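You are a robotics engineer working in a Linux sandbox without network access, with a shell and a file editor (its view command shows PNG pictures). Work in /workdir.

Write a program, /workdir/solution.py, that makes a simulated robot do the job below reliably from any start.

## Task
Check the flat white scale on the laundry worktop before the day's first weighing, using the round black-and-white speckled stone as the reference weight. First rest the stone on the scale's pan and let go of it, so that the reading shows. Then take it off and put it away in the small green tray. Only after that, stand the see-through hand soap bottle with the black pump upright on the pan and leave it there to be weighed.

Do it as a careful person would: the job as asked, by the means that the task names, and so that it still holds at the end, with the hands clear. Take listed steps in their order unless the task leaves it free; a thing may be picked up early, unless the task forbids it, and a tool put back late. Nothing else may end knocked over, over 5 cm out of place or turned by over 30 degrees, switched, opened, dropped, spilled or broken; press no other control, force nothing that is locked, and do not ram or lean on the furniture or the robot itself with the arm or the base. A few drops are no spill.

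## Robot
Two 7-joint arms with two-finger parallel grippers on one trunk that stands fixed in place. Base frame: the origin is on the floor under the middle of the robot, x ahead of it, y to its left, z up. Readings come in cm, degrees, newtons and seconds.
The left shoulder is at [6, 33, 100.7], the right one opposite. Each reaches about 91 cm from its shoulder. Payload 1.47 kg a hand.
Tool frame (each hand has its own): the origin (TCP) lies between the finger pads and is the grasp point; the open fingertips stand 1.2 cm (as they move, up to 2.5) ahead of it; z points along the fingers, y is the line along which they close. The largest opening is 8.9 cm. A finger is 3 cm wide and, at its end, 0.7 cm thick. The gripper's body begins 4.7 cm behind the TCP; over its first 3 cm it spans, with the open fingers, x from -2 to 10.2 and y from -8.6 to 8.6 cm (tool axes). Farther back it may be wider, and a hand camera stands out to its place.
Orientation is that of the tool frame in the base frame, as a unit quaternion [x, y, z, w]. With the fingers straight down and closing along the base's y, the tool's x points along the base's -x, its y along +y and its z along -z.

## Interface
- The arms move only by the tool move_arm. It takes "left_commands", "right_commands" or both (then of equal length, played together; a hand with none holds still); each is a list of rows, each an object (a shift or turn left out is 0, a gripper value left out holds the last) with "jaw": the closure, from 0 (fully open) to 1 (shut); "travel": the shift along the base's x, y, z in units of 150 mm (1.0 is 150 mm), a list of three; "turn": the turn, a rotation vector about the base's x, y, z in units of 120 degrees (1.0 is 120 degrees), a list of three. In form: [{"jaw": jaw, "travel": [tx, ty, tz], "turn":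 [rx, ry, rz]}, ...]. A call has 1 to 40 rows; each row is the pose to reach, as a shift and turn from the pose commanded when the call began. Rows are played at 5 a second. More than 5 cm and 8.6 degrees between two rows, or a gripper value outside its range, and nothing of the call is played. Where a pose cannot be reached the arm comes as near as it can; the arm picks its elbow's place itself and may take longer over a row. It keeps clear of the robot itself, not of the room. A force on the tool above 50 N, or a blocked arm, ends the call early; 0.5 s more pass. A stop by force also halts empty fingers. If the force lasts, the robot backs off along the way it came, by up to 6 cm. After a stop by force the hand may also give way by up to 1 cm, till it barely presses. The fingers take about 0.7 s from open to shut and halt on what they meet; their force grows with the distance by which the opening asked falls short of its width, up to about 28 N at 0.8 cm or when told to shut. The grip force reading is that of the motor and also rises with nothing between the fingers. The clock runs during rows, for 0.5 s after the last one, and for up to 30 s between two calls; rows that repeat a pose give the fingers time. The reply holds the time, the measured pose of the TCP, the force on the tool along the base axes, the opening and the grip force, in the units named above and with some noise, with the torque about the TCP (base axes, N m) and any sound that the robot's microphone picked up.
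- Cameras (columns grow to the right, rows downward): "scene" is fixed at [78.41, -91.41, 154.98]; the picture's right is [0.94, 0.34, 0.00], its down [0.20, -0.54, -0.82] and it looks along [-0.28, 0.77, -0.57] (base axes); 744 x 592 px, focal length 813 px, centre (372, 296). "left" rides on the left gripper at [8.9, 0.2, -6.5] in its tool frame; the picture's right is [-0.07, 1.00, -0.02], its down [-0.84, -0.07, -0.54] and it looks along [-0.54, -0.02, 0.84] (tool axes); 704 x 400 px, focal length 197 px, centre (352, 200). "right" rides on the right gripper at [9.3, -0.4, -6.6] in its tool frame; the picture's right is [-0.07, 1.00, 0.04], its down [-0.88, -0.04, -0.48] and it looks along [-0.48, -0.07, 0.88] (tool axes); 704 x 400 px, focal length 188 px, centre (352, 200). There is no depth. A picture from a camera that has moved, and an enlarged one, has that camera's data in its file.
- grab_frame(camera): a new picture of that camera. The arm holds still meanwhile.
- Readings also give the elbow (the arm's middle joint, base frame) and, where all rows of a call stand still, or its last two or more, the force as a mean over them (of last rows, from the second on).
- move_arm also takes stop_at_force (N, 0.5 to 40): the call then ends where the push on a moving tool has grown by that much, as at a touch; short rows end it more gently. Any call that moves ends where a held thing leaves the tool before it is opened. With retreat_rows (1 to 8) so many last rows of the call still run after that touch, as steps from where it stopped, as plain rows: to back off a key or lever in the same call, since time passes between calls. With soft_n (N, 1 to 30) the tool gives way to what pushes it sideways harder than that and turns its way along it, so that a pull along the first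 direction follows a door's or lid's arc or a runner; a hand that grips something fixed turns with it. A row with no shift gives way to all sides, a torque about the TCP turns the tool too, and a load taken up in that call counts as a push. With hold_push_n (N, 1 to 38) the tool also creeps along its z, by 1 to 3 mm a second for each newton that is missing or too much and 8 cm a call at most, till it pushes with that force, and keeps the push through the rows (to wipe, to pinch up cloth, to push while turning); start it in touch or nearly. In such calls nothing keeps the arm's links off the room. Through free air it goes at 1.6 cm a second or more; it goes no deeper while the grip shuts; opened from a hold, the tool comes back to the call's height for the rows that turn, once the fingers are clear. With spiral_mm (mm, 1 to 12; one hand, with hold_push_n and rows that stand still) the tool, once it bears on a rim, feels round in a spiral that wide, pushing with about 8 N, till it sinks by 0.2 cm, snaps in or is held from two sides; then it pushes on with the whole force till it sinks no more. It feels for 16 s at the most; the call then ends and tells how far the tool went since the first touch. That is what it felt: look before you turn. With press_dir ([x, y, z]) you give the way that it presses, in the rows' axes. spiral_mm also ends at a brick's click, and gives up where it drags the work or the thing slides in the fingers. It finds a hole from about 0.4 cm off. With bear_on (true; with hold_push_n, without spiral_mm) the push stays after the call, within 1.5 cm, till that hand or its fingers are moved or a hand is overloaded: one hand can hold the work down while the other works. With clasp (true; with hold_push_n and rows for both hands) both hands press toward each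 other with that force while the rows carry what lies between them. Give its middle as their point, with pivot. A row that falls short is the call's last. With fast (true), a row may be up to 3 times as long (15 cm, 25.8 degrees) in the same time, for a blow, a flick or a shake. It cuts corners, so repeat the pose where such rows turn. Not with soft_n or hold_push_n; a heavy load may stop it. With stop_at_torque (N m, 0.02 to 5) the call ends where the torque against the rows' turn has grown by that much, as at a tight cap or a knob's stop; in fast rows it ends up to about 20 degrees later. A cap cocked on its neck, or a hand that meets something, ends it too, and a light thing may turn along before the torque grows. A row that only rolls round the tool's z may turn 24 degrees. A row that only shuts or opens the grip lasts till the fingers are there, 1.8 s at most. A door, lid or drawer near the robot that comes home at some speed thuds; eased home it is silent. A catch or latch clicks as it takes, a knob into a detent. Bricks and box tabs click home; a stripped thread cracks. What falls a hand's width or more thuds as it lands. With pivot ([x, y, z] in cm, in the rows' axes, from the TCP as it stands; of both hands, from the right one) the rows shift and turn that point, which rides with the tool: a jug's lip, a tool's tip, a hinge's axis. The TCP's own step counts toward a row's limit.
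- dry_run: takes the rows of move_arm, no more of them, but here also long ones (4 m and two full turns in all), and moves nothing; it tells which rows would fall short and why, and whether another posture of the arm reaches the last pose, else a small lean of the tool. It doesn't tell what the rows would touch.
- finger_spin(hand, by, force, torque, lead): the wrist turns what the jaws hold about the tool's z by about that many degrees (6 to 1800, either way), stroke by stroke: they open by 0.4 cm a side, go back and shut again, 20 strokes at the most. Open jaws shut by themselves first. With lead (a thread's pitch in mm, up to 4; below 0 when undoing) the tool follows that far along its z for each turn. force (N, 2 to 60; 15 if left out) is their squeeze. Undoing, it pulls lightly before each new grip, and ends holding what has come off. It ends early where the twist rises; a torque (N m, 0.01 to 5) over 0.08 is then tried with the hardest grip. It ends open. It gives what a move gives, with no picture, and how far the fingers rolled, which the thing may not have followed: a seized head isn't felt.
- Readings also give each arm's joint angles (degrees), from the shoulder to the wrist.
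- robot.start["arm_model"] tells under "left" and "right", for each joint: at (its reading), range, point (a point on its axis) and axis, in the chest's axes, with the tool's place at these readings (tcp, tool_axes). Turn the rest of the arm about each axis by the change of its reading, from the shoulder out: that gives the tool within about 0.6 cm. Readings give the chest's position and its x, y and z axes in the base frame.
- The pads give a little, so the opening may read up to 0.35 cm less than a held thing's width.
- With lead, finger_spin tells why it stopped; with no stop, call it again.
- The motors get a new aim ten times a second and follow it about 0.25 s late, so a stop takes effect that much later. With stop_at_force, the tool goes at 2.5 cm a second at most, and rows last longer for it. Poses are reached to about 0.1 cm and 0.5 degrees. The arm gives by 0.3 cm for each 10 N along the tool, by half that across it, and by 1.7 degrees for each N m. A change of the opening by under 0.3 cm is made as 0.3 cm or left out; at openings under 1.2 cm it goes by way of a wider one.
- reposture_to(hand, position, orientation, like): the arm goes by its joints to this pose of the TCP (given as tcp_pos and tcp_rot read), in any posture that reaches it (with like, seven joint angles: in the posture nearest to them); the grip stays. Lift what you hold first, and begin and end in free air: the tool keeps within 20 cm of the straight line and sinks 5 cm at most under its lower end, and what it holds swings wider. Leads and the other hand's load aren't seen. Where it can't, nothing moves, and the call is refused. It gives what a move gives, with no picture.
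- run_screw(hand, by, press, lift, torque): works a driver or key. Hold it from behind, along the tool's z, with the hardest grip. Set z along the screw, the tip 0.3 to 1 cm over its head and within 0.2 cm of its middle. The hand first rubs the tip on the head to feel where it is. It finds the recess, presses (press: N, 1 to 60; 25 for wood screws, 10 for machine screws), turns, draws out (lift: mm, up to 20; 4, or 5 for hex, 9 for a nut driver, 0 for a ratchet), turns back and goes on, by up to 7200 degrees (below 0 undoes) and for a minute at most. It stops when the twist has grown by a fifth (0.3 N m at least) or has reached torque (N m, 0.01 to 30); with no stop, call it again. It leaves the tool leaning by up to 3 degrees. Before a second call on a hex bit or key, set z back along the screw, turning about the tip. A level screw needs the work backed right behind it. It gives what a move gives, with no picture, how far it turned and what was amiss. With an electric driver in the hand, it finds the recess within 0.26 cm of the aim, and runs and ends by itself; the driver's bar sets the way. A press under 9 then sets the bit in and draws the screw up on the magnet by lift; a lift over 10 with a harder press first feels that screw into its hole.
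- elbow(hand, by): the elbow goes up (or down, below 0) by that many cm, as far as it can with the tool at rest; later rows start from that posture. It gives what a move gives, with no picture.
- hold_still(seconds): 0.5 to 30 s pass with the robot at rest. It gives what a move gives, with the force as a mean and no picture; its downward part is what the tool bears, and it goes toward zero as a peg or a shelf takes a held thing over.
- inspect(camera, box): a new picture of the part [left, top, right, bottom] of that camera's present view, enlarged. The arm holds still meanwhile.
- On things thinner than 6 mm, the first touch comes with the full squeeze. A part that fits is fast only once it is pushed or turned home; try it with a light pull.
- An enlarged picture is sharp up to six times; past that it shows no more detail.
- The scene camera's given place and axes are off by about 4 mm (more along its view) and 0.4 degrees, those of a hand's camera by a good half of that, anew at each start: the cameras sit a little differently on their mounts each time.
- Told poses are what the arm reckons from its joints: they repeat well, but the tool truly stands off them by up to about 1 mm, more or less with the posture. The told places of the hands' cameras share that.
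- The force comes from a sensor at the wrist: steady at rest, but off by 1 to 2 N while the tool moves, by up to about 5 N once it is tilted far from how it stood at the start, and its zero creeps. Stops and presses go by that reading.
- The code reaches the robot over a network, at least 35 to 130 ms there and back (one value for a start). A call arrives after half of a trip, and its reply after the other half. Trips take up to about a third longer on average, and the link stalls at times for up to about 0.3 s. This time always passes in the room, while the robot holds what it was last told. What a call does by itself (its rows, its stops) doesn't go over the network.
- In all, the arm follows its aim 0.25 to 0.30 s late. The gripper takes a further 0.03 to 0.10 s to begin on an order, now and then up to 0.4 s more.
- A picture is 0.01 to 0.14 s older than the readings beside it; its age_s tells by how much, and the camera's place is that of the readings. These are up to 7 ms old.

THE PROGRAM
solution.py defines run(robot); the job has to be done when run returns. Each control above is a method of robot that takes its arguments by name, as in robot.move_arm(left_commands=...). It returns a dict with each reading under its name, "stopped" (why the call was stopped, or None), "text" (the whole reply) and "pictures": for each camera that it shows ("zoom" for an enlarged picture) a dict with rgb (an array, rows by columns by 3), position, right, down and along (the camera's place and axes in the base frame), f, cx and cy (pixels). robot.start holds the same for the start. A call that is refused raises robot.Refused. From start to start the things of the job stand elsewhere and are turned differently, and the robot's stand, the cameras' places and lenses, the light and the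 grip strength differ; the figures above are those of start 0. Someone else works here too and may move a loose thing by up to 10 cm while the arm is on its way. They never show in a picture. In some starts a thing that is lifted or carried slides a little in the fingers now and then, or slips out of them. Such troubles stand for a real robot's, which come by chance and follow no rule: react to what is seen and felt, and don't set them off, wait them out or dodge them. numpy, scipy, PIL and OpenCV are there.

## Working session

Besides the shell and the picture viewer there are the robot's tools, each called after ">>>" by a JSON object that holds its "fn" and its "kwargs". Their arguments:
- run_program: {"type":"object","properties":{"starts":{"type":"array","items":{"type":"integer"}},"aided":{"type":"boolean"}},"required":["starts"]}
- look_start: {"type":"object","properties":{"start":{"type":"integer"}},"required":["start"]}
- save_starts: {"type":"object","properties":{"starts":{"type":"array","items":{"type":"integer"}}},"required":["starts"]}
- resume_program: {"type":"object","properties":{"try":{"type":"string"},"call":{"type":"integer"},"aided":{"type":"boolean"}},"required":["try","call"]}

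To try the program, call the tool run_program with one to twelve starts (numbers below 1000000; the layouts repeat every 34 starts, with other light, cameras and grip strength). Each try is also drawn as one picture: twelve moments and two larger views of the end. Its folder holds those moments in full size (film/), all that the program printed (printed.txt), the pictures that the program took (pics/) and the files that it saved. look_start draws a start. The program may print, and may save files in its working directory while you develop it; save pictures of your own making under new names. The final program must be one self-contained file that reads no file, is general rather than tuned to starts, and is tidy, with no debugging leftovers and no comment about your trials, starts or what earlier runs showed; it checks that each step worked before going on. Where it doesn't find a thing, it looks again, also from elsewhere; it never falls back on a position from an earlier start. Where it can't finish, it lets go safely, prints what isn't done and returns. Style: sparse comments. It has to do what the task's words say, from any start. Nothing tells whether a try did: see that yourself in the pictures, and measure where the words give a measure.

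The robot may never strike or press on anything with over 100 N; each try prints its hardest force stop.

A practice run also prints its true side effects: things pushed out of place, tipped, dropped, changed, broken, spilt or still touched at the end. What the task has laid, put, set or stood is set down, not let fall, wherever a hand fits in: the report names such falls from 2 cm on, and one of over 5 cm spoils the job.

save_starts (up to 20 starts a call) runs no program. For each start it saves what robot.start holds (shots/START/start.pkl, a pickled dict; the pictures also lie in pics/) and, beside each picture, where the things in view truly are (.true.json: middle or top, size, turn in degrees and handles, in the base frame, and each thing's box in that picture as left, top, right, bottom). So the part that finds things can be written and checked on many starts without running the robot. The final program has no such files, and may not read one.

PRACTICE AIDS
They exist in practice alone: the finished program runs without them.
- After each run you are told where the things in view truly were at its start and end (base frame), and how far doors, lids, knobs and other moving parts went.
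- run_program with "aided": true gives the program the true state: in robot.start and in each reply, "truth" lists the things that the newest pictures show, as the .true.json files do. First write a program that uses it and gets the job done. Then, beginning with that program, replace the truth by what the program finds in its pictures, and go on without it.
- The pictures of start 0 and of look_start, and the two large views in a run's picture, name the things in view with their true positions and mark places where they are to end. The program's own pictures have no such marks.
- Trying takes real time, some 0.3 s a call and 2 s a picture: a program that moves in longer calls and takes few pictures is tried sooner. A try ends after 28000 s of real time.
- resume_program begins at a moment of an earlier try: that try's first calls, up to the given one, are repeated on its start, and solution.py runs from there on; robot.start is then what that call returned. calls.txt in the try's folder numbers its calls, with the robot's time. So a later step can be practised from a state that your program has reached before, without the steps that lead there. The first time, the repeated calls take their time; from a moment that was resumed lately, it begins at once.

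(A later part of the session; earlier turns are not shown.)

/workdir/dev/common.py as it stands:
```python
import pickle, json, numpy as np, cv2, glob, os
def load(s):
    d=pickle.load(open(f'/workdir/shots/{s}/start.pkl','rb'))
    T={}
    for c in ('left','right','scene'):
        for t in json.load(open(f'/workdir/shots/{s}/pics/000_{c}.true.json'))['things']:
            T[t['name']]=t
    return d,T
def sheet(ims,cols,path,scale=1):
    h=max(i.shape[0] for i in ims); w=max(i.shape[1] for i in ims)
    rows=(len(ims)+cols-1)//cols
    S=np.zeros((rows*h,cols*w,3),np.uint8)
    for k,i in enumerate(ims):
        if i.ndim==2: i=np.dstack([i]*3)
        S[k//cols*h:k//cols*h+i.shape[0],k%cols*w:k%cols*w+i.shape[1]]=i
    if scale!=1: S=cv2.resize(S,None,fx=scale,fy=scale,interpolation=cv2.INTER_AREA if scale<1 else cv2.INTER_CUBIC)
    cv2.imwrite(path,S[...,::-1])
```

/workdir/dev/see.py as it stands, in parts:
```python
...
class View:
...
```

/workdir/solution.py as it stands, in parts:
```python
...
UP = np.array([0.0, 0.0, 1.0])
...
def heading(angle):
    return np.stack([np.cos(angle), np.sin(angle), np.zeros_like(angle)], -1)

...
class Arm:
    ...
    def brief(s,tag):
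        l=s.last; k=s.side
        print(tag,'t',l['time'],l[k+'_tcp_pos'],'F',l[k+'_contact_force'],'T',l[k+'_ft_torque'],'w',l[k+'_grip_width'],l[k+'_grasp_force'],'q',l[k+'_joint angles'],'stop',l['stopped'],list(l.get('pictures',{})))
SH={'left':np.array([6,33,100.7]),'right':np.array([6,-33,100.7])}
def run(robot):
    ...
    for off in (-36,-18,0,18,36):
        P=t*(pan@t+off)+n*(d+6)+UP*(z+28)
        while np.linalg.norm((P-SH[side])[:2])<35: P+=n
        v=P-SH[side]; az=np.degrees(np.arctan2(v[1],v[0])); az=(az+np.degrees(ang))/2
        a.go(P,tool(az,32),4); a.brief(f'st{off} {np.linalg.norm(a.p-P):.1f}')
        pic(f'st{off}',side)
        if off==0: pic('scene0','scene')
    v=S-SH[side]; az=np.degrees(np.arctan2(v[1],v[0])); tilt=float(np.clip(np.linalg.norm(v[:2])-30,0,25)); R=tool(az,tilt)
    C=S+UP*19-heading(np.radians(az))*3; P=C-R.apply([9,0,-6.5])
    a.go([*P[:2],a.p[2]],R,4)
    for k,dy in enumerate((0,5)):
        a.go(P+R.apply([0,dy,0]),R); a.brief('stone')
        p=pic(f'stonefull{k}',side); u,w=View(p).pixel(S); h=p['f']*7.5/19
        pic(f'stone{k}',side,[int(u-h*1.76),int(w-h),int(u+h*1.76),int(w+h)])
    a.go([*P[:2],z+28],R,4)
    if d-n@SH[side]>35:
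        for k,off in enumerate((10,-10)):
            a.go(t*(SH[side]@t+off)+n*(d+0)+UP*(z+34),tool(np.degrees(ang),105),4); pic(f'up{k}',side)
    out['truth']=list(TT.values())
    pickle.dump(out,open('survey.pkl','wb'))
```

>>> {"fn": "run_program", "kwargs": {"starts": [102,115,120], "aided": true}}

```text
start 102: the program ran to its end; ended at 29 s after 27 calls; force stops 0; side effects: none; picture: runs/007_start102/film.png
truly, at the start (base frame, cm): massage stone middle [56.3, -9.3, 92.3], turned -44.0 degrees; bench scale pan top [66.0, -30.9, 91.9], turned -96.0 degrees; trinket tray middle [75.6, -12.0, 90.9], turned 76.0 degrees; hand soap bottle middle [66.4, -49.9, 99.2], turned -51.0 degrees; press dial middle [64.7, 39.7, 93.6], turned to 0.0 degrees (shut 0.0, open 180.0); bench scale tare button middle [55.1, -35.3, 92.0], slid to -0.0 (shut 0.0, open 0.2)
truly, at the end (base frame, cm): massage stone middle [56.3, -9.3, 92.3], turned -44.0 degrees; bench scale pan top [66.0, -30.9, 91.9], turned -96.0 degrees; trinket tray middle [75.6, -12.0, 90.9], turned 76.0 degrees; hand soap bottle middle [66.4, -49.9, 99.2], turned -51.0 degrees; hand soap pump middle [65.9, -50.7, 110.1], slid to -0.0 (shut 0.0, open 1.1); bench scale tare button middle [55.1, -35.3, 92.0], slid to -0.0 (shut 0.0, open 0.2); refill beaker middle [57.0, -61.1, 93.8], turned 84.0 degrees; shampoo canister tap middle [77.8, -64.6, 111.5], turned to 0.0 degrees (shut 0.0, open 90.0); bench scale middle [64.2, -30.7, 91.0], turned -96.0 degrees
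truly, parts that move: press dial turns from 0 (shut) to 180 (open) degrees: 0 at the start, 0 to 0 on the way, 0 at the end; bench scale tare button slides from 0 (shut) to 2 (open) mm: -0 at the start, -0 to -0 on the way, -0 at the end; hand soap pump slides from 0 (shut) to 11 (open) mm: -0 at the start, -0 to -0 on the way, -0 at the end; shampoo canister tap turns from 0 (shut) to 90 (open) degrees: 0 at the start, 0 to 0 on the way, 0 at the end; shower gel canister tap turns from 0 (shut) to 90 (open) degrees: 0 at the start, 0 to 0 on the way, 0 at the end; laundry unit third top drawer slides from 0 (shut) to 390 (open) mm: 43.1 at the start, 43.1 to 43.1 on the way, 43.1 at the end
park t 2.8 [29.33, 46.46, 121.7] F [0.2, 0.7, 0.0] T [-0.1, 0.03, 0.0] w 8.89 0.0 q [-68.2, -35.5, 20.2, 103.1, 12.3, 110.0, 141.7] stop None []
roll t 5.6 [27.9, -27.64, 122.63] F [0.0, -0.2, 0.2] T [0.02, 0.01, -0.01] w 8.89 0.0 q [17.5, -37.6, -1.7, 105.2, -1.2, 112.6, -26.5] stop None []
st-36 0.1 t 8.5 [46.39, -65.09, 118.06] F [0.0, -0.1, -0.1] T [0.05, 0.0, -0.01] w 8.89 0.1 q [1.6, -18.9, -36.4, 109.4, -4.6, 54.5, -12.7] stop None []
st-18 0.1 t 10.2 [48.28, -47.12, 118.08] F [-0.2, -0.5, 0.0] T [0.1, -0.02, 0.04] w 8.89 0.1 q [4.7, -30.8, -18.1, 121.5, -10.4, 55.8, 1.8] stop None []
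st0 0.1 t 11.8 [50.27, -29.15, 118.13] F [0.4, -0.1, 0.3] T [0.05, 0.07, 0.0] w 8.89 0.1 q [11.3, -28.9, -3.5, 121.4, -7.3, 56.0, 10.7] stop None []
st18 0.1 t 14.3 [52.14, -11.46, 118.15] F [-0.1, 0.0, -0.1] T [0.04, -0.02, 0.0] w 8.89 0.0 q [16.7, -15.9, 10.2, 110.0, -7.8, 55.4, 20.6] stop None []
st36 0.1 t 16.1 [53.94, 6.57, 118.01] F [-0.3, -0.1, -0.3] T [0.05, -0.07, 0.01] w 8.89 0.1 q [24.4, 8.2, 22.0, 84.4, -20.6, 60.5, 34.5] stop None []
stone t 21.4 [48.72, -13.01, 101.72] F [0.0, -0.1, -0.2] T [0.03, -0.01, 0.01] w 8.89 0.0 q [18.4, -18.1, 6.2, 136.1, 4.0, 36.8, -3.3] stop None []
stone t 22.7 [50.8, -17.36, 101.54] F [-0.2, -0.1, -0.2] T [0.05, -0.03, 0.0] w 8.89 0.1 q [16.8, -17.0, 1.5, 135.4, 5.1, 37.1, -10.0] stop None []

start 115: the program crashed; ended at 27 s after 19 calls; force stops 0; side effects: none; picture: runs/007_start115/film.png
truly, at the start (base frame, cm): massage stone middle [28.6, -49.9, 91.3], turned -142.0 degrees; bench scale pan top [43.9, -63.0, 90.9], turned -134.0 degrees; trinket tray middle [62.0, -37.3, 89.9], turned 5.0 degrees; hand soap bottle middle [22.1, -89.7, 98.2], turned -62.0 degrees; bench scale middle [42.6, -61.7, 90.0], turned -134.0 degrees; bench scale tare button middle [32.5, -59.8, 91.0], slid to -0.0 (shut 0.0, open 0.2); shampoo canister tap middle [37.4, -84.6, 110.5], turned to 0.0 degrees (shut 0.0, open 90.0); refill beaker middle [18.0, -68.0, 92.8], turned -7.0 degrees; ink pad middle [71.3, -66.4, 89.8], turned 35.0 degrees; hand soap pump middle [21.5, -90.3, 109.1], slid to -0.0 (shut 0.0, open 1.1)
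truly, at the end (base frame, cm): massage stone middle [28.6, -49.9, 91.3], turned -142.0 degrees; bench scale pan top [43.9, -63.0, 90.9], turned -134.0 degrees; trinket tray middle [62.0, -37.3, 89.9], turned 5.0 degrees; hand soap bottle middle [22.1, -89.7, 98.2], turned -62.0 degrees; bench scale tare button middle [32.5, -59.8, 91.0], slid to -0.0 (shut 0.0, open 0.2); refill beaker middle [18.0, -68.0, 92.8], turned -7.0 degrees; bench scale middle [42.6, -61.7, 90.0], turned -134.0 degrees
truly, parts that move: bench scale tare button slides from 0 (shut) to 2 (open) mm: -0 at the start, -0 to -0 on the way, -0 at the end; shampoo canister tap turns from 0 (shut) to 90 (open) degrees: 0 at the start, 0 to 0 on the way, 0 at the end; hand soap pump slides from 0 (shut) to 11 (open) mm: -0 at the start, -0 to -0 on the way, -0 at the end; shower gel canister tap turns from 0 (shut) to 90 (open) degrees: 0 at the start, 0 to 0 on the way, 0 at the end
park t 5.6 [29.43, 46.52, 121.75] F [0.3, 0.1, 0.0] T [-0.01, 0.03, 0.0] w 8.88 0.1 q [23.0, -38.7, -26.7, 102.1, -17.4, 112.6, -98.4] stop None []
roll t 8.7 [41.54, -51.82, 119.03] F [0.0, 0.1, 0.0] T [-0.01, -0.01, 0.01] w 8.88 0.1 q [-45.6, -10.3, 15.0, 90.5, 2.7, 99.5, 3.5] stop None []
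st-36 0.1 t 12.6 [5.02, -78.24, 117.07] F [-0.9, 1.2, -0.8] T [-0.22, -0.15, 0.04] w 8.88 0.0 q [-66.1, -28.2, -24.6, 119.4, 2.7, 57.5, -26.9] stop None []
st-18 0.2 t 15.2 [18.17, -65.94, 117.08] F [-0.9, 0.9, -0.6] T [-0.17, -0.13, 0.02] w 8.88 0.0 q [-62.4, -47.4, -8.6, 133.7, 2.8, 62.3, -16.9] stop None []
st0 0.1 t 17.0 [34.14, -55.35, 117.17] F [-0.7, 0.8, -0.4] T [-0.14, -0.12, -0.02] w 8.88 0.0 q [-52.5, -46.5, 8.5, 133.0, 10.5, 61.8, -9.1] stop None []
st18 0.1 t 18.9 [41.3, -38.03, 117.05] F [-0.3, 0.2, -0.3] T [-0.06, -0.06, -0.02] w 8.88 0.1 q [-42.2, -52.0, 22.9, 132.6, 19.4, 64.7, -2.1] stop None []
st36 0.1 t 20.7 [49.25, -21.49, 117.13] F [0.3, 0.1, 0.1] T [-0.01, 0.03, -0.01] w 8.88 0.0 q [-41.1, -41.0, 43.0, 118.8, 22.4, 61.7, 7.7] stop None []
stone t 26.2 [19.01, -42.72, 103.77] F [-0.1, -0.1, 0.2] T [0.01, -0.02, 0.0] w 8.88 0.0 q [-41.4, -66.4, 2.2, 150.5, 2.2, 95.7, -3.6] stop None []
Traceback (most recent call last):
  File "solution.py", line 150, in run
    pic(f'stone{k}',side,[int(u-h*1.76),int(w-h),int(u+h*1.76),int(w+h)])
    ~~~^^^^^^^^^^^^^^^^^^^^^^^^^^^^^^^^^^^^^^^^^^^^^^^^^^^^^^^^^^^^^^^^^^
  File "solution.py", line 120, in pic
    rep=robot.inspect(camera=cam,box=box) if box else robot.grab_frame(camera=cam)
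        ~~~~~~~~~~~~~^^^^^^^^^^^^^^^^^^^^
Refused: -65 is not a number from 0 to 400

start 120: the program crashed; ended at 24 s after 19 calls; force stops 0; side effects: none; picture: runs/007_start120/film.png
truly, at the start (base frame, cm): massage stone middle [-1.4, 64.3, 92.8], turned 129.0 degrees; bench scale pan top [37.8, 77.9, 92.3], turned -12.0 degrees; trinket tray middle [15.4, 77.8, 91.3], turned -123.0 degrees; hand soap bottle middle [59.0, 78.1, 99.7], turned -132.0 degrees; bench scale middle [37.5, 76.1, 91.4], turned -12.0 degrees; bench scale tare button middle [41.1, 66.6, 92.4], slid to -0.0 (shut 0.0, open 0.2); shampoo canister tap middle [51.3, 87.8, 112.0], turned to 0.0 degrees (shut 0.0, open 90.0); hand soap pump middle [58.1, 78.5, 110.6], slid to -0.0 (shut 0.0, open 1.1); check stamp middle [4.4, 97.2, 94.3], turned 4.0 degrees; ink pad middle [22.1, 99.2, 91.2], turned 142.0 degrees
truly, at the end (base frame, cm): massage stone middle [-1.4, 64.3, 92.8], turned 129.0 degrees; bench scale pan top [37.8, 77.9, 92.3], turned -12.0 degrees; trinket tray middle [15.4, 77.8, 91.3], turned -123.0 degrees; hand soap bottle middle [59.0, 78.1, 99.7], turned -132.0 degrees; linen guest cloth middle [-22.7, 64.9, 90.6], its own corners [[-11.2, 78.1, 90.6], [-35.0, 76.7, 90.6], [-33.8, 52.5, 90.6], [-10.0, 53.9, 90.7]], 100% lying open; laundry unit third top drawer middle [1.4, 73.7, 75.4], slid to 0.0 (shut 0.0, open 39.0); lid middle [57.0, -44.1, 95.3], turned -176.0 degrees; body lotion bottle middle [57.0, -44.1, 91.4], turned -176.0 degrees; lid middle [63.0, -43.7, 95.3], turned -176.0 degrees; bench scale tare button middle [41.1, 66.6, 92.4], slid to -0.0 (shut 0.0, open 0.2); bench scale middle [37.5, 76.1, 91.4], turned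 -12.0 degrees
truly, parts that move: bench scale tare button slides from 0 (shut) to 2 (open) mm: -0 at the start, -0 to -0 on the way, -0 at the end; shampoo canister tap turns from 0 (shut) to 90 (open) degrees: 0 at the start, 0 to 0 on the way, 0 at the end; hand soap pump slides from 0 (shut) to 11 (open) mm: -0 at the start, -0 to -0 on the way, -0 at the end; laundry unit third top drawer slides from 0 (shut) to 390 (open) mm: 0 at the start, 0 to 0 on the way, 0 at the end
park t 5.3 [29.36, -46.51, 121.77] F [0.4, 0.3, 0.5] T [-0.03, 0.07, 0.0] w 8.88 0.0 q [18.8, -37.8, -24.9, 102.5, -16.0, 111.7, -104.0] stop None []
roll t 8.0 [18.56, 71.0, 122.65] F [-0.1, -0.2, 0.2] T [0.03, -0.02, 0.01] w 8.88 0.0 q [-64.0, -6.9, -6.8, 80.8, -0.8, 106.2, 0.6] stop None []
st-36 5.6 t 11.7 [70.01, 60.88, 118.81] F [-0.1, 0.0, 0.0] T [0.01, 0.01, -0.01] w 8.88 0.1 q [-20.5, 45.4, 15.1, 23.0, -31.6, 90.6, 41.6] stop None []
st-18 0.1 t 14.2 [57.71, 58.2, 118.45] F [-0.1, -0.3, 0.4] T [0.02, 0.0, 0.01] w 8.88 0.1 q [-37.9, 1.4, 19.8, 90.3, -23.5, 65.6, 47.5] stop None []
st0 0.1 t 16.7 [39.6, 56.69, 118.55] F [0.1, 0.0, 0.3] T [-0.02, 0.02, 0.01] w 8.88 0.1 q [-40.3, -32.0, 10.5, 121.1, -13.5, 64.2, 38.4] stop None []
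st18 0.1 t 18.8 [20.86, 65.12, 118.57] F [0.6, -0.1, 0.4] T [-0.03, 0.08, 0.04] w 8.88 0.0 q [-48.0, -45.5, -5.9, 129.7, -19.6, 67.3, 29.6] stop None []
st36 0.1 t 20.5 [2.46, 68.47, 118.43] F [0.2, 0.1, 0.3] T [-0.03, 0.02, 0.01] w 8.88 0.0 q [-58.0, -50.8, -20.2, 129.8, -28.0, 69.4, 23.3] stop None []
stone t 23.9 [1.33, 52.85, 104.86] F [-0.1, 0.0, 0.2] T [0.0, -0.01, 0.0] w 8.88 0.1 q [-65.0, -63.9, -19.9, 145.5, -19.0, 94.9, 27.3] stop None []
Traceback (most recent call last):
  File "solution.py", line 150, in run
    pic(f'stone{k}',side,[int(u-h*1.76),int(w-h),int(u+h*1.76),int(w+h)])
    ~~~^^^^^^^^^^^^^^^^^^^^^^^^^^^^^^^^^^^^^^^^^^^^^^^^^^^^^^^^^^^^^^^^^^
  File "solution.py", line 120, in pic
    rep=robot.inspect(camera=cam,box=box) if box else robot.grab_frame(camera=cam)
        ~~~~~~~~~~~~~^^^^^^^^^^^^^^^^^^^^
Refused: -17 is not a number from 0 to 400
```

```bash
cd /workdir; python3 - <<'E'
s=open('solution.py').read()
s=s.replace("print(tag,'t'","if l['stopped']: print(tag,'t'")
s=s.replace("[int(u-h*1.76),int(w-h),int(u+h*1.76),int(w+h)]","[int(u-h*1.76),max(0,int(w-h)),int(u+h*1.76),int(w+h)]")
s=s.replace("C=S+UP*19-heading(np.radians(az))*3;","C=S+UP*19+heading(np.radians(az))*(20-tilt)*.25;")
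s=s.replace("if d-n@SH[side]>35:","if d-n@SH[side]>35 and np.linalg.norm(S[:2]-SH[side][:2])>40:")
open('solution.py','w').write(s)
E
cd dev; python3 -c "
from common import *
o=pickle.load(open('../runs/007_start102/survey.pkl','rb'))
P={k:p for k,p,_ in o['pics']}
sheet([P[k]['rgb'] for k in ['up0','up1','st-36','st-18']],2,'a.png'); print(o['edge'])
"
```

```text
(np.float64(-0.10471975511965978), np.float64(47.0))
```

View /workdir/dev/a.png

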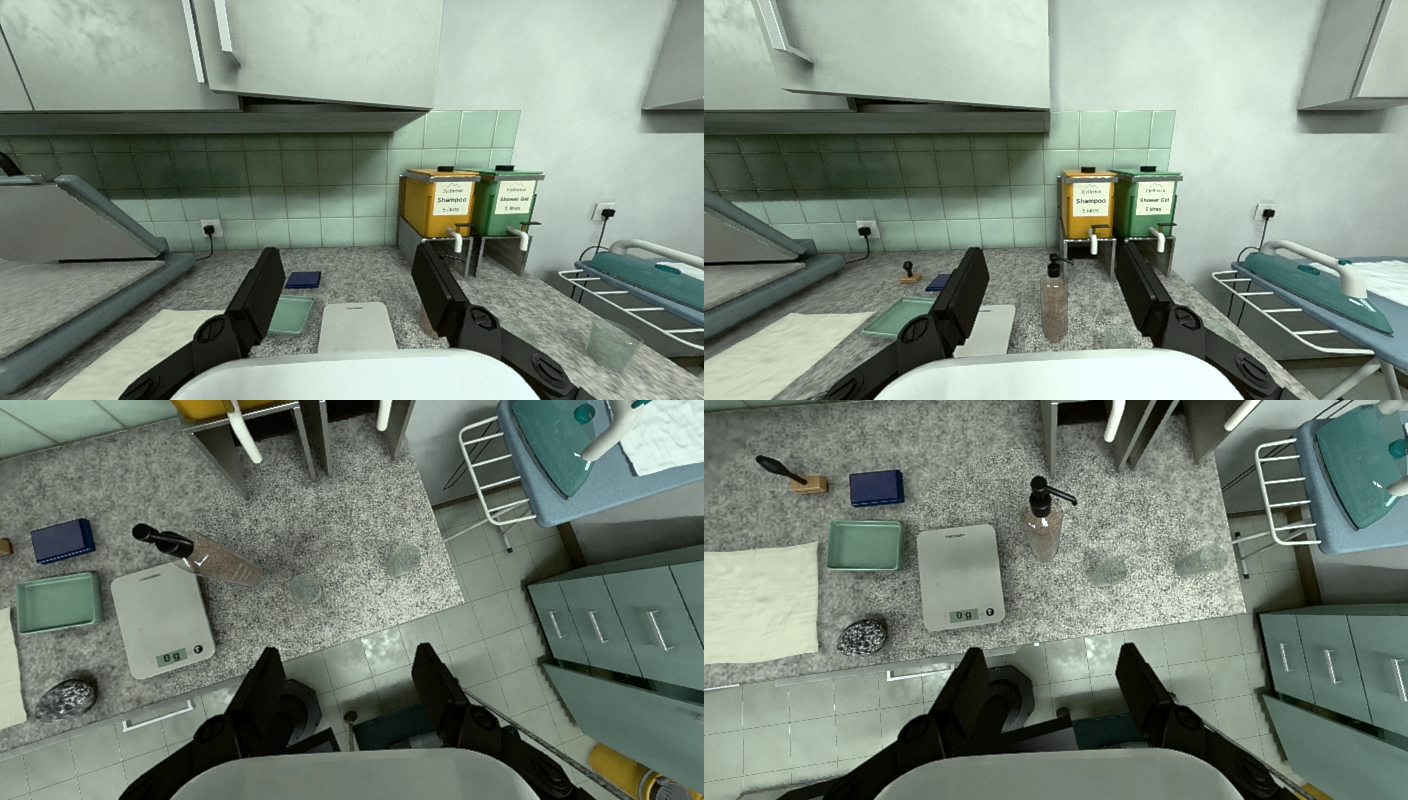

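```bash
cd /workdir/dev; cat >> common.py <<'E'
def tri(pics,uvs):
    A=np.zeros((3,3)); b=np.zeros(3)
    for c,(u,v) in zip(pics,uvs):
        r=c['along']+c['right']*(u-c['cx'])/c['f']+c['down']*(v-c['cy'])/c['f']; r/=np.linalg.norm(r)
        M=np.eye(3)-np.outer(r,r); A+=M; b+=M@c['position']
    return np.linalg.solve(A,b)
E
python3 -c "
from common import *
o=pickle.load(open('../runs/007_start102/survey.pkl','rb'))
P={k:p for k,p,_ in o['pics']}
a=-.105; n=np.array([np.cos(a),np.sin(a),0]); t=np.array([-n[1],n[0],0])
for nm,u in dict(doorR=[(431,108),(346,108)],doorL=[(209,88),(79,88)],handle=[(226,52),(71,50)],spout=[(459,252),(390,253)],spout2=[(526,250),(456,251)],standFL=[(421,238),(359,238)],standFR=[(477,237),(411,238)],cantop=[(420,176),(359,176)],wall=[(210,228),(161,229)]).items():
    X=tri([P['up0'],P['up1']],u); print(nm,np.round([X@n-50,X@t,X[2]-90.1],1))
for th in o['truth']:
    X=np.array(th.get('centre',th.get('top'))); print(th['name'],np.round([X@n-50,X@t,X[2]-90.1],1),th.get('size',''))
"
```

```text
doorR [ 32.3 -42.7  52.5]
doorL [20.5  0.  52.5]
handle [16.4 -5.9 55.5]
spout [ 32.2 -54.6  14.2]
spout2 [ 30.8 -73.   15. ]
standFL [ 39.  -46.1  15.7]
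standFR [ 35.  -61.5  17.4]
cantop [ 44.6 -46.6  35.3]
wall [60.1 38.  12.6]
massage stone [ 7.  -3.3  2.2] [8.2, 7.7, 4.4]
bench scale pan [ 18.9 -23.8   1.8] [14.6, 14.0]
trinket tray [26.4 -4.   0.8] [15.0, 11.0, 1.6]
hand soap bottle [ 21.3 -42.7   9.1] [5.8, 5.8, 18.3]
press dial [10.2 46.3  3.5] 
bench scale tare button [  8.5 -29.3   1.9] 
hand soap pump [ 20.9 -43.5  20. ] 
refill beaker [ 13.1 -54.8   3.7] [5.6, 5.5, 7.5]
refill beaker [ 13.2 -74.8   3.7] [5.6, 5.5, 7.5]
shampoo canister tap [ 34.1 -56.1  21.4] 
shower gel canister tap [ 34.1 -76.1  21.4] 
bench scale [ 17.1 -23.8   0.9] [17.0, 22.0, 1.8]
linen guest cloth [16.8 19.4  0. ] 
folded duster [ 12.6  -4.3 -17.8] 
laundry unit third top drawer [ 19.5  -5.2 -15.2] 
folded duster [ 12.5 -19.8 -17.8] 
folded duster [ 12.5  11.2 -17.8] 
ink pad [39.7 -6.7  0.7] [11.0, 7.5, 1.4]
check stamp [41.6  7.2  3.7] [6.0, 3.0, 7.5]
```

>>> {"fn": "run_program", "kwargs": {"starts": [103,113,120,123,112,127,128,109], "aided": true}}

```text
start 103: the program ran to its end; ended at 25 s after 23 calls; force stops 0; side effects: none; picture: runs/008_start103/film.png
truly, at the start (base frame, cm): massage stone middle [45.2, -36.8, 93.2], turned 137.0 degrees; bench scale pan top [37.2, -67.2, 92.7], turned -128.0 degrees; trinket tray middle [60.2, -54.6, 91.7], turned -139.0 degrees; hand soap bottle middle [28.8, -84.4, 100.1], turned 55.0 degrees; bench scale tare button middle [25.6, -65.1, 92.9], slid to -0.0 (shut 0.0, open 0.2); bench scale middle [35.8, -66.1, 91.8], turned -128.0 degrees
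truly, at the end (base frame, cm): massage stone middle [45.2, -36.8, 93.2], turned 137.0 degrees; bench scale pan top [37.2, -67.2, 92.7], turned -128.0 degrees; trinket tray middle [60.2, -54.6, 91.7], turned -139.0 degrees; hand soap bottle middle [28.8, -84.4, 100.1], turned 55.0 degrees; bench scale middle [35.8, -66.1, 91.8], turned -128.0 degrees; bench scale tare button middle [25.6, -65.1, 92.9], slid to -0.0 (shut 0.0, open 0.2); linen guest cloth middle [70.6, -25.8, 91.0], its own corners [[69.9, -43.3, 91.0], [87.5, -27.2, 91.0], [71.4, -9.2, 91.0], [53.8, -25.3, 91.1]], 100% lying open
truly, parts that move: bench scale tare button slides from 0 (shut) to 2 (open) mm: -0 at the start, -0 to -0 on the way, -0 at the end; shower gel canister tap turns from 0 (shut) to 90 (open) degrees: 0 at the start, 0 to 0 on the way, 0 at the end; shampoo canister tap turns from 0 (shut) to 90 (open) degrees: 0 at the start, 0 to 0 on the way, 0 at the end; hand soap pump slides from 0 (shut) to 11 (open) mm: -0 at the start, -0 to -0 on the way, -0 at the end; laundry unit third top drawer slides from 0 (shut) to 390 (open) mm: 0 at the start, 0 to 0 on the way, 0 at the end

start 113: the program ran to its end; ended at 26 s after 23 calls; force stops 0; side effects: none; picture: runs/008_start113/film.png
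truly, at the start (base frame, cm): massage stone middle [57.8, -58.9, 93.0], turned -165.0 degrees; bench scale pan top [36.5, -68.4, 92.6], turned -134.0 degrees; trinket tray middle [58.6, -41.2, 91.6], turned 140.0 degrees; hand soap bottle middle [25.6, -85.7, 99.9], turned -142.0 degrees; bench scale tare button middle [25.2, -65.1, 92.7], slid to -0.0 (shut 0.0, open 0.2); bench scale middle [35.2, -67.1, 91.7], turned -134.0 degrees
truly, at the end (base frame, cm): massage stone middle [57.8, -58.9, 93.0], turned -165.0 degrees; bench scale pan top [36.5, -68.4, 92.6], turned -134.0 degrees; trinket tray middle [58.6, -41.2, 91.6], turned 140.0 degrees; hand soap bottle middle [25.6, -85.7, 99.9], turned -142.0 degrees; ink pad middle [63.5, -69.7, 91.5], turned 46.0 degrees; bench scale middle [35.2, -67.1, 91.7], turned -134.0 degrees; check stamp middle [74.7, -61.1, 94.5], turned -134.0 degrees; bench scale tare button middle [25.2, -65.1, 92.7], slid to -0.0 (shut 0.0, open 0.2); hand soap pump middle [24.7, -85.1, 110.8], slid to -0.0 (shut 0.0, open 1.1); shampoo canister tap middle [28.9, -89.2, 112.2], turned to 0.0 degrees (shut 0.0, open 90.0)
truly, parts that move: bench scale tare button slides from 0 (shut) to 2 (open) mm: -0 at the start, -0 to -0 on the way, -0 at the end; hand soap pump slides from 0 (shut) to 11 (open) mm: -0 at the start, -0 to -0 on the way, -0 at the end; shampoo canister tap turns from 0 (shut) to 90 (open) degrees: 0 at the start, 0 to 0 on the way, 0 at the end; shower gel canister tap turns from 0 (shut) to 90 (open) degrees: 0 at the start, 0 to 0 on the way, 0 at the end; laundry unit third top drawer slides from 0 (shut) to 390 (open) mm: 38.2 at the start, 38.2 to 38.2 on the way, 38.2 at the end

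start 120: the program ran to its end; ended at 28 s after 23 calls; force stops 0; side effects: none; picture: runs/008_start120/film.png
truly, at the start (base frame, cm): massage stone middle [-1.4, 64.3, 92.8], turned 129.0 degrees; bench scale pan top [37.8, 77.9, 92.3], turned -12.0 degrees; trinket tray middle [15.4, 77.8, 91.3], turned -123.0 degrees; hand soap bottle middle [59.0, 78.1, 99.7], turned -132.0 degrees; bench scale middle [37.5, 76.1, 91.4], turned -12.0 degrees; bench scale tare button middle [41.1, 66.6, 92.4], slid to -0.0 (shut 0.0, open 0.2); shampoo canister tap middle [51.3, 87.8, 112.0], turned to 0.0 degrees (shut 0.0, open 90.0); hand soap pump middle [58.1, 78.5, 110.6], slid to -0.0 (shut 0.0, open 1.1); check stamp middle [4.4, 97.2, 94.3], turned 4.0 degrees; ink pad middle [22.1, 99.2, 91.2], turned 142.0 degrees
truly, at the end (base frame, cm): massage stone middle [-1.4, 64.3, 92.8], turned 129.0 degrees; bench scale pan top [37.8, 77.9, 92.3], turned -12.0 degrees; trinket tray middle [15.4, 77.8, 91.3], turned -123.0 degrees; hand soap bottle middle [59.0, 78.1, 99.7], turned -132.0 degrees; linen guest cloth middle [-22.7, 64.9, 90.6], its own corners [[-11.2, 78.1, 90.6], [-35.0, 76.7, 90.6], [-33.8, 52.5, 90.6], [-10.0, 53.9, 90.7]], 100% lying open; lid middle [57.0, -44.1, 95.3], turned -176.0 degrees; body lotion bottle middle [57.0, -44.1, 91.4], turned -176.0 degrees; lid middle [63.0, -43.7, 95.3], turned -176.0 degrees
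truly, parts that move: bench scale tare button slides from 0 (shut) to 2 (open) mm: -0 at the start, -0 to -0 on the way, -0 at the end; shampoo canister tap turns from 0 (shut) to 90 (open) degrees: 0 at the start, 0 to 0 on the way, 0 at the end; hand soap pump slides from 0 (shut) to 11 (open) mm: -0 at the start, -0 to -0 on the way, -0 at the end; laundry unit third top drawer slides from 0 (shut) to 390 (open) mm: 0 at the start, 0 to 0 on the way, 0 at the end

start 123: the program ran to its end; ended at 27 s after 23 calls; force stops 0; side effects: none; picture: runs/008_start123/film.png
truly, at the start (base frame, cm): massage stone middle [36.3, -53.2, 91.3], turned -27.0 degrees; bench scale pan top [29.1, -83.7, 90.8], turned -155.0 degrees; trinket tray middle [44.4, -72.2, 89.8], turned 30.0 degrees; hand soap bottle middle [11.4, -111.7, 98.2], turned -128.0 degrees; linen guest cloth middle [59.3, -44.2, 89.1], its own corners [[58.2, -61.7, 89.1], [76.2, -46.0, 89.1], [60.5, -27.6, 89.1], [42.5, -43.3, 89.2]], 100% lying open; bench scale tare button middle [19.8, -76.5, 90.9], slid to -0.0 (shut 0.0, open 0.2)
truly, at the end (base frame, cm): massage stone middle [36.3, -53.2, 91.3], turned -27.0 degrees; bench scale pan top [29.1, -83.7, 90.8], turned -155.0 degrees; trinket tray middle [44.4, -72.2, 89.8], turned 30.0 degrees; hand soap bottle middle [11.4, -111.7, 98.2], turned -128.0 degrees; bench scale tare button middle [19.8, -76.5, 90.9], slid to -0.0 (shut 0.0, open 0.2); linen guest cloth middle [59.3, -44.2, 89.1], its own corners [[58.2, -61.7, 89.1], [76.2, -46.0, 89.1], [60.5, -27.6, 89.1], [42.5, -43.3, 89.2]], 100% lying open; bench scale middle [28.4, -82.0, 89.9], turned -155.0 degrees
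truly, parts that move: bench scale tare button slides from 0 (shut) to 2 (open) mm: -0 at the start, -0 to -0 on the way, -0 at the end; hand soap pump slides from 0 (shut) to 11 (open) mm: -0 at the start, -0 to -0 on the way, -0 at the end; shower gel canister tap turns from 0 (shut) to 90 (open) degrees: 0 at the start, 0 to 0 on the way, 0 at the end; shampoo canister tap turns from 0 (shut) to 90 (open) degrees: 0 at the start, 0 to 0 on the way, 0 at the end; laundry unit third top drawer slides from 0 (shut) to 390 (open) mm: 0 at the start, 0 to 0 on the way, 0 at the end

start 112: the program ran to its end; ended at 34 s after 27 calls; force stops 0; side effects: none; picture: runs/008_start112/film.png
truly, at the start (base frame, cm): massage stone middle [67.6, -10.2, 93.1], turned -69.0 degrees; bench scale pan top [81.7, -25.7, 92.7], turned -102.0 degrees; trinket tray middle [81.4, -5.6, 91.7], turned 67.0 degrees; hand soap bottle middle [93.3, -49.2, 100.1], turned 13.0 degrees
truly, at the end (base frame, cm): massage stone middle [67.6, -10.2, 93.1], turned -69.0 degrees; bench scale pan top [81.7, -25.7, 92.7], turned -102.0 degrees; trinket tray middle [81.4, -5.6, 91.7], turned 67.0 degrees; hand soap bottle middle [93.3, -49.2, 100.1], turned 13.0 degrees; bench scale tare button middle [70.4, -28.8, 92.8], slid to -0.0 (shut 0.0, open 0.2); hand soap pump middle [93.8, -50.0, 111.0], slid to -0.0 (shut 0.0, open 1.1); refill beaker middle [79.8, -55.7, 94.7], turned 96.0 degrees; bench scale middle [79.9, -25.3, 91.8], turned -102.0 degrees
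truly, parts that move: hand soap pump slides from 0 (shut) to 11 (open) mm: -0 at the start, -0 to -0 on the way, -0 at the end; shampoo canister tap turns from 0 (shut) to 90 (open) degrees: 0 at the start, 0 to 0 on the way, 0 at the end; shower gel canister tap turns from 0 (shut) to 90 (open) degrees: 0 at the start, 0 to 0 on the way, 0 at the end; bench scale tare button slides from 0 (shut) to 2 (open) mm: -0 at the start, -0 to -0 on the way, -0 at the end; press dial turns from 0 (shut) to 180 (open) degrees: 0 at the start, 0 to 0 on the way, 0 at the end; laundry unit third top drawer slides from 0 (shut) to 390 (open) mm: 63 at the start, 63 to 63 on the way, 63 at the end

start 127: the program ran to its end; ended at 29 s after 27 calls; force stops 0; side effects: none; picture: runs/008_start127/film.png
truly, at the start (base frame, cm): massage stone middle [57.6, -13.6, 91.7], turned -74.0 degrees; bench scale pan top [63.9, -33.1, 91.3], turned -96.0 degrees; trinket tray middle [73.5, -10.9, 90.3], turned 168.0 degrees; hand soap bottle middle [56.6, -71.2, 98.7], turned 109.0 degrees; press dial middle [67.2, 37.9, 93.0], turned to 0.0 degrees (shut 0.0, open 180.0); bench scale tare button middle [52.9, -37.4, 91.4], slid to -0.0 (shut 0.0, open 0.2); hand soap pump middle [57.4, -70.6, 109.5], slid to -0.0 (shut 0.0, open 1.1); refill beaker middle [58.7, -62.7, 93.3], turned 84.0 degrees; bench scale middle [62.1, -32.9, 90.4], turned -96.0 degrees
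truly, at the end (base frame, cm): massage stone middle [57.6, -13.6, 91.7], turned -74.0 degrees; bench scale pan top [63.9, -33.1, 91.3], turned -96.0 degrees; trinket tray middle [73.5, -10.9, 90.3], turned 168.0 degrees; hand soap bottle middle [56.6, -71.2, 98.7], turned 109.0 degrees; hand soap pump middle [57.4, -70.6, 109.5], slid to -0.0 (shut 0.0, open 1.1); bench scale tare button middle [52.9, -37.4, 91.4], slid to -0.0 (shut 0.0, open 0.2); refill beaker middle [58.7, -62.7, 93.3], turned 84.0 degrees; bench scale middle [62.1, -32.9, 90.4], turned -96.0 degrees; shampoo canister tap middle [79.5, -66.4, 111.0], turned to 0.0 degrees (shut 0.0, open 90.0)
truly, parts that move: press dial turns from 0 (shut) to 180 (open) degrees: 0 at the start, 0 to 0 on the way, 0 at the end; bench scale tare button slides from 0 (shut) to 2 (open) mm: -0 at the start, -0 to -0 on the way, -0 at the end; hand soap pump slides from 0 (shut) to 11 (open) mm: -0 at the start, -0 to -0 on the way, -0 at the end; shampoo canister tap turns from 0 (shut) to 90 (open) degrees: 0 at the start, 0 to 0 on the way, 0 at the end; shower gel canister tap turns from 0 (shut) to 90 (open) degrees: 0 at the start, 0 to 0 on the way, 0 at the end; laundry unit third top drawer slides from 0 (shut) to 390 (open) mm: 0 at the start, 0 to 0 on the way, 0 at the end

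start 128: the program ran to its end; ended at 28 s after 23 calls; force stops 0; side effects: none; picture: runs/008_start128/film.png
truly, at the start (base frame, cm): massage stone middle [69.7, 24.7, 93.1], turned 4.0 degrees; bench scale pan top [89.0, 36.1, 92.7], turned -52.0 degrees; trinket tray middle [80.6, 55.3, 91.7], turned 127.0 degrees; hand soap bottle middle [95.2, 24.5, 100.1], turned 128.0 degrees; linen guest cloth middle [48.1, 59.8, 91.0], its own corners [[65.6, 58.4, 91.0], [50.2, 76.7, 91.0], [31.6, 61.3, 91.0], [47.0, 43.0, 91.0]], 100% lying open; press dial middle [25.5, 75.7, 94.4], turned to 0.0 degrees (shut 0.0, open 180.0); folded duster middle [50.2, 50.7, 73.1]
truly, at the end (base frame, cm): massage stone middle [69.7, 24.7, 93.1], turned 4.0 degrees; bench scale pan top [89.0, 36.1, 92.7], turned -52.0 degrees; trinket tray middle [80.6, 55.3, 91.7], turned 127.0 degrees; hand soap bottle middle [95.2, 24.5, 100.1], turned 128.0 degrees; hand soap pump middle [95.7, 25.3, 111.0], slid to -0.0 (shut 0.0, open 1.1); bench scale tare button middle [84.3, 25.4, 92.8], slid to -0.0 (shut 0.0, open 0.2); welcome tray middle [26.9, -59.9, 88.6], turned 131.0 degrees; bench scale middle [87.6, 35.0, 91.8], turned -52.0 degrees; lid middle [8.6, -69.4, 95.7], turned 131.0 degrees; lid middle [12.5, -73.9, 95.7], turned 131.0 degrees; body lotion bottle middle [8.6, -69.4, 91.8], turned 131.0 degrees; shower gel bottle middle [12.5, -73.9, 91.8], turned 131.0 degrees
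truly, parts that move: press dial turns from 0 (shut) to 180 (open) degrees: 0 at the start, 0 to 0 on the way, 0 at the end; hand soap pump slides from 0 (shut) to 11 (open) mm: -0 at the start, -0 to -0 on the way, -0 at the end; bench scale tare button slides from 0 (shut) to 2 (open) mm: -0 at the start, -0 to -0 on the way, -0 at the end; laundry unit third top drawer slides from 0 (shut) to 390 (open) mm: 45.7 at the start, 45.7 to 45.7 on the way, 45.7 at the end

start 109: the program ran to its end; ended at 31 s after 27 calls; force stops 0; side effects: none; picture: runs/008_start109/film.png
truly, at the start (base frame, cm): massage stone middle [55.2, 15.0, 91.4], turned -86.0 degrees; bench scale pan top [61.9, -10.7, 90.9], turned -99.0 degrees; trinket tray middle [66.0, 10.8, 89.9], turned 89.0 degrees; hand soap bottle middle [53.2, -25.9, 98.3], turned 180.0 degrees; hand soap pump middle [52.9, -25.0, 109.2], slid to -0.0 (shut 0.0, open 1.1); bench scale tare button middle [50.8, -14.6, 91.0], slid to -0.0 (shut 0.0, open 0.2); bench scale middle [60.1, -10.5, 90.0], turned -99.0 degrees; refill beaker middle [59.6, -41.7, 92.9], turned 89.0 degrees
truly, at the end (base frame, cm): massage stone middle [55.2, 15.0, 91.4], turned -86.0 degrees; bench scale pan top [61.9, -10.7, 90.9], turned -99.0 degrees; trinket tray middle [66.0, 10.8, 89.9], turned 89.0 degrees; hand soap bottle middle [53.2, -25.9, 98.3], turned 180.0 degrees; hand soap pump middle [52.9, -25.0, 109.2], slid to -0.0 (shut 0.0, open 1.1); refill beaker middle [59.6, -41.7, 92.9], turned 89.0 degrees; shampoo canister tap middle [80.6, -43.5, 110.6], turned to 0.0 degrees (shut 0.0, open 90.0); refill beaker middle [59.2, -61.6, 92.9], turned 89.0 degrees; shower gel canister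 tap middle [80.2, -63.5, 110.6], turned to 0.0 degrees (shut 0.0, open 90.0); press dial middle [59.1, 59.4, 92.6], turned to 0.0 degrees (shut 0.0, open 180.0); bench scale tare button middle [50.8, -14.6, 91.0], slid to -0.0 (shut 0.0, open 0.2)
truly, parts that move: hand soap pump slides from 0 (shut) to 11 (open) mm: -0 at the start, -0 to -0 on the way, -0 at the end; bench scale tare button slides from 0 (shut) to 2 (open) mm: -0 at the start, -0 to -0 on the way, -0 at the end; press dial turns from 0 (shut) to 180 (open) degrees: 0 at the start, 0 to 0 on the way, 0 at the end; shampoo canister tap turns from 0 (shut) to 90 (open) degrees: 0 at the start, 0 to 0 on the way, 0 at the end; shower gel canister tap turns from 0 (shut) to 90 (open) degrees: 0 at the start, 0 to 0 on the way, 0 at the end; laundry unit third top drawer slides from 0 (shut) to 390 (open) mm: 0 at the start, 0 to 0 on the way, 0 at the end
```

```bash
cd /workdir/dev; cat >> common.py <<'E'
def surveys():
    out={}
    for f in sorted(glob.glob('/workdir/runs/*/survey.pkl')):
        o=pickle.load(open(f,'rb')); o['P']={k:p for k,p,_ in o['pics']}; o['R']={k:r for k,p,r in o['pics']}
        o['T']={t['name']:t for t in o['truth']}; o['z']=o['T']['massage stone']['foot_top_z'][0]
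        out[int(f.split('start')[-1].split('/')[0])]=o
    return out
E
python3 -c "
from common import *; from see import *
O=surveys(); ims=[]
for s in (103,113,123,112,127,120):
    p=O[s]['P']['st-18']; v=View(p)
    ims+=[p['rgb'],np.clip(128+np.dstack([v.red*1200,-v.red*600-v.blue*600,v.blue*1200]),0,255).astype(np.uint8),np.clip(200+v.speckle*70,0,255).astype(np.uint8)]
sheet(ims,3,'a.png',.8)
E=pickle.load(open('edges.pkl','rb'))
for s in range(34):
    d,T=load(s); a,e=E[s]
    if s==7: a,e=np.radians(-1),48
    n=heading(a); t=heading(a+np.pi/2); pan=np.array(T['bench scale pan']['top']); sh=np.array([6,33*np.sign(pan[1]),0])
    print(s,int(np.degrees(a)),'sh depth',int(sh@n-e),[(k.split()[-1],int(X@n-e),int((X-sh)@t),int(np.linalg.norm((X-sh)[:2]))) for k in ('massage stone','trinket tray','bench scale pan','hand soap bottle') for X in [np.array(T[k].get('centre',T[k].get('top')))]])
" | tr -d "'" 
```

```text
0 -6 sh depth -40 [(stone, 6, 28, 55), (tray, 26, 28, 72), (pan, 18, 8, 60), (bottle, 21, -10, 62)]
1 -46 sh depth -22 [(stone, 7, 25, 39), (tray, 31, 23, 58), (pan, 24, -1, 46), (bottle, 30, -19, 56)]
2 1 sh depth -52 [(stone, 4, 17, 59), (tray, 16, 21, 72), (pan, 13, 1, 65), (bottle, 9, -21, 65)]
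3 -4 sh depth -39 [(stone, 15, 37, 67), (tray, 31, 37, 80), (pan, 26, 11, 67), (bottle, 25, -12, 66)]
4 -40 sh depth -25 [(stone, 7, 26, 42), (tray, 21, 32, 56), (pan, 15, 6, 40), (bottle, 25, -11, 51)]
5 1 sh depth -42 [(stone, 6, 47, 67), (tray, 23, 43, 79), (pan, 21, 21, 68), (bottle, 7, -13, 51)]
6 1 sh depth -40 [(stone, 4, 45, 63), (tray, 25, 45, 80), (pan, 19, 26, 65), (bottle, 27, 5, 68)]
7 -1 sh depth -41 [(stone, 6, 48, 68), (tray, 17, 44, 74), (pan, 14, 23, 60), (bottle, 5, 7, 47)]
8 -45 sh depth -23 [(stone, 20, 10, 45), (tray, 19, 25, 50), (pan, 26, -6, 50), (bottle, 18, -40, 57)]
9 -2 sh depth -43 [(stone, 6, 9, 51), (tray, 20, 7, 65), (pan, 25, -12, 70), (bottle, 5, -47, 68)]
10 5 sh depth -56 [(stone, 6, 17, 65), (tray, 20, 20, 80), (pan, 19, 0, 76), (bottle, 28, -23, 88)]
11 -45 sh depth -20 [(stone, 34, 18, 57), (tray, 22, 31, 53), (pan, 26, -3, 46), (bottle, 30, -23, 56)]
12 -7 sh depth -35 [(stone, 8, 43, 61), (tray, 29, 42, 77), (pan, 25, 9, 60), (bottle, 24, -28, 66)]
13 -37 sh depth -23 [(stone, 4, 0, 28), (tray, 23, 30, 56), (pan, 24, -1, 48), (bottle, 23, -35, 58)]
14 -2 sh depth -39 [(stone, 18, 46, 74), (tray, 24, 30, 71), (pan, 24, 7, 65), (bottle, 24, -20, 67)]
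15 -46 sh depth -20 [(stone, 34, -2, 54), (tray, 42, 15, 64), (pan, 31, -19, 55), (bottle, 24, -49, 66)]
16 -41 sh depth -22 [(stone, 8, 33, 45), (tray, 24, 28, 54), (pan, 18, 6, 41), (bottle, 23, -10, 47)]
17 0 sh depth -42 [(stone, 5, 42, 63), (tray, 23, 38, 75), (pan, 18, 18, 63), (bottle, 25, 1, 67)]
18 95 sh depth -16 [(stone, 15, 4, 32), (tray, 27, -13, 45), (pan, 25, -35, 55), (bottle, 23, -56, 69)]
19 0 sh depth -46 [(stone, 13, 19, 62), (tray, 26, 13, 73), (pan, 26, -7, 72), (bottle, 25, -26, 76)]
20 -39 sh depth -25 [(stone, 9, 0, 34), (tray, 14, 13, 42), (pan, 25, -20, 54), (bottle, 21, -56, 73)]
21 -47 sh depth -25 [(stone, 9, 8, 36), (tray, 29, 1, 54), (pan, 27, -17, 55), (bottle, 35, -49, 78)]
22 2 sh depth -47 [(stone, 25, 13, 73), (tray, 39, 10, 87), (pan, 31, -13, 80), (bottle, 10, -31, 66)]
23 -47 sh depth -26 [(stone, 18, 10, 46), (tray, 33, 19, 63), (pan, 24, -13, 53), (bottle, 22, -38, 62)]
24 -38 sh depth -21 [(stone, 11, 23, 41), (tray, 36, 34, 67), (pan, 28, 9, 50), (bottle, 15, -9, 38)]
25 -6 sh depth -42 [(stone, 6, 24, 55), (tray, 22, 29, 71), (pan, 15, 5, 57), (bottle, 11, -32, 63)]
26 41 sh depth -31 [(stone, 10, -48, 64), (tray, 39, -32, 77), (pan, 32, -52, 83), (bottle, 29, -65, 89)]
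27 0 sh depth -48 [(stone, 8, 9, 57), (tray, 21, 11, 70), (pan, 15, -4, 63), (bottle, 23, -20, 74)]
28 46 sh depth -23 [(stone, 6, -53, 60), (tray, 23, -28, 54), (pan, 25, -55, 73), (bottle, 13, -70, 79)]
29 -7 sh depth -46 [(stone, 10, 14, 58), (tray, 25, 14, 72), (pan, 18, -6, 64), (bottle, 18, -22, 68)]
30 92 sh depth -25 [(stone, 9, 4, 35), (tray, 35, 2, 61), (pan, 25, -29, 59), (bottle, 26, -63, 81)]
31 -4 sh depth -41 [(stone, 6, 37, 60), (tray, 30, 43, 84), (pan, 23, 16, 67), (bottle, 27, -1, 69)]
32 -41 sh depth -22 [(stone, 14, 10, 38), (tray, 43, 43, 78), (pan, 36, 6, 59), (bottle, 35, -10, 58)]
33 2 sh depth -47 [(stone, 5, 16, 56), (tray, 19, 19, 70), (pan, 17, -3, 65), (bottle, 33, -15, 83)]
```

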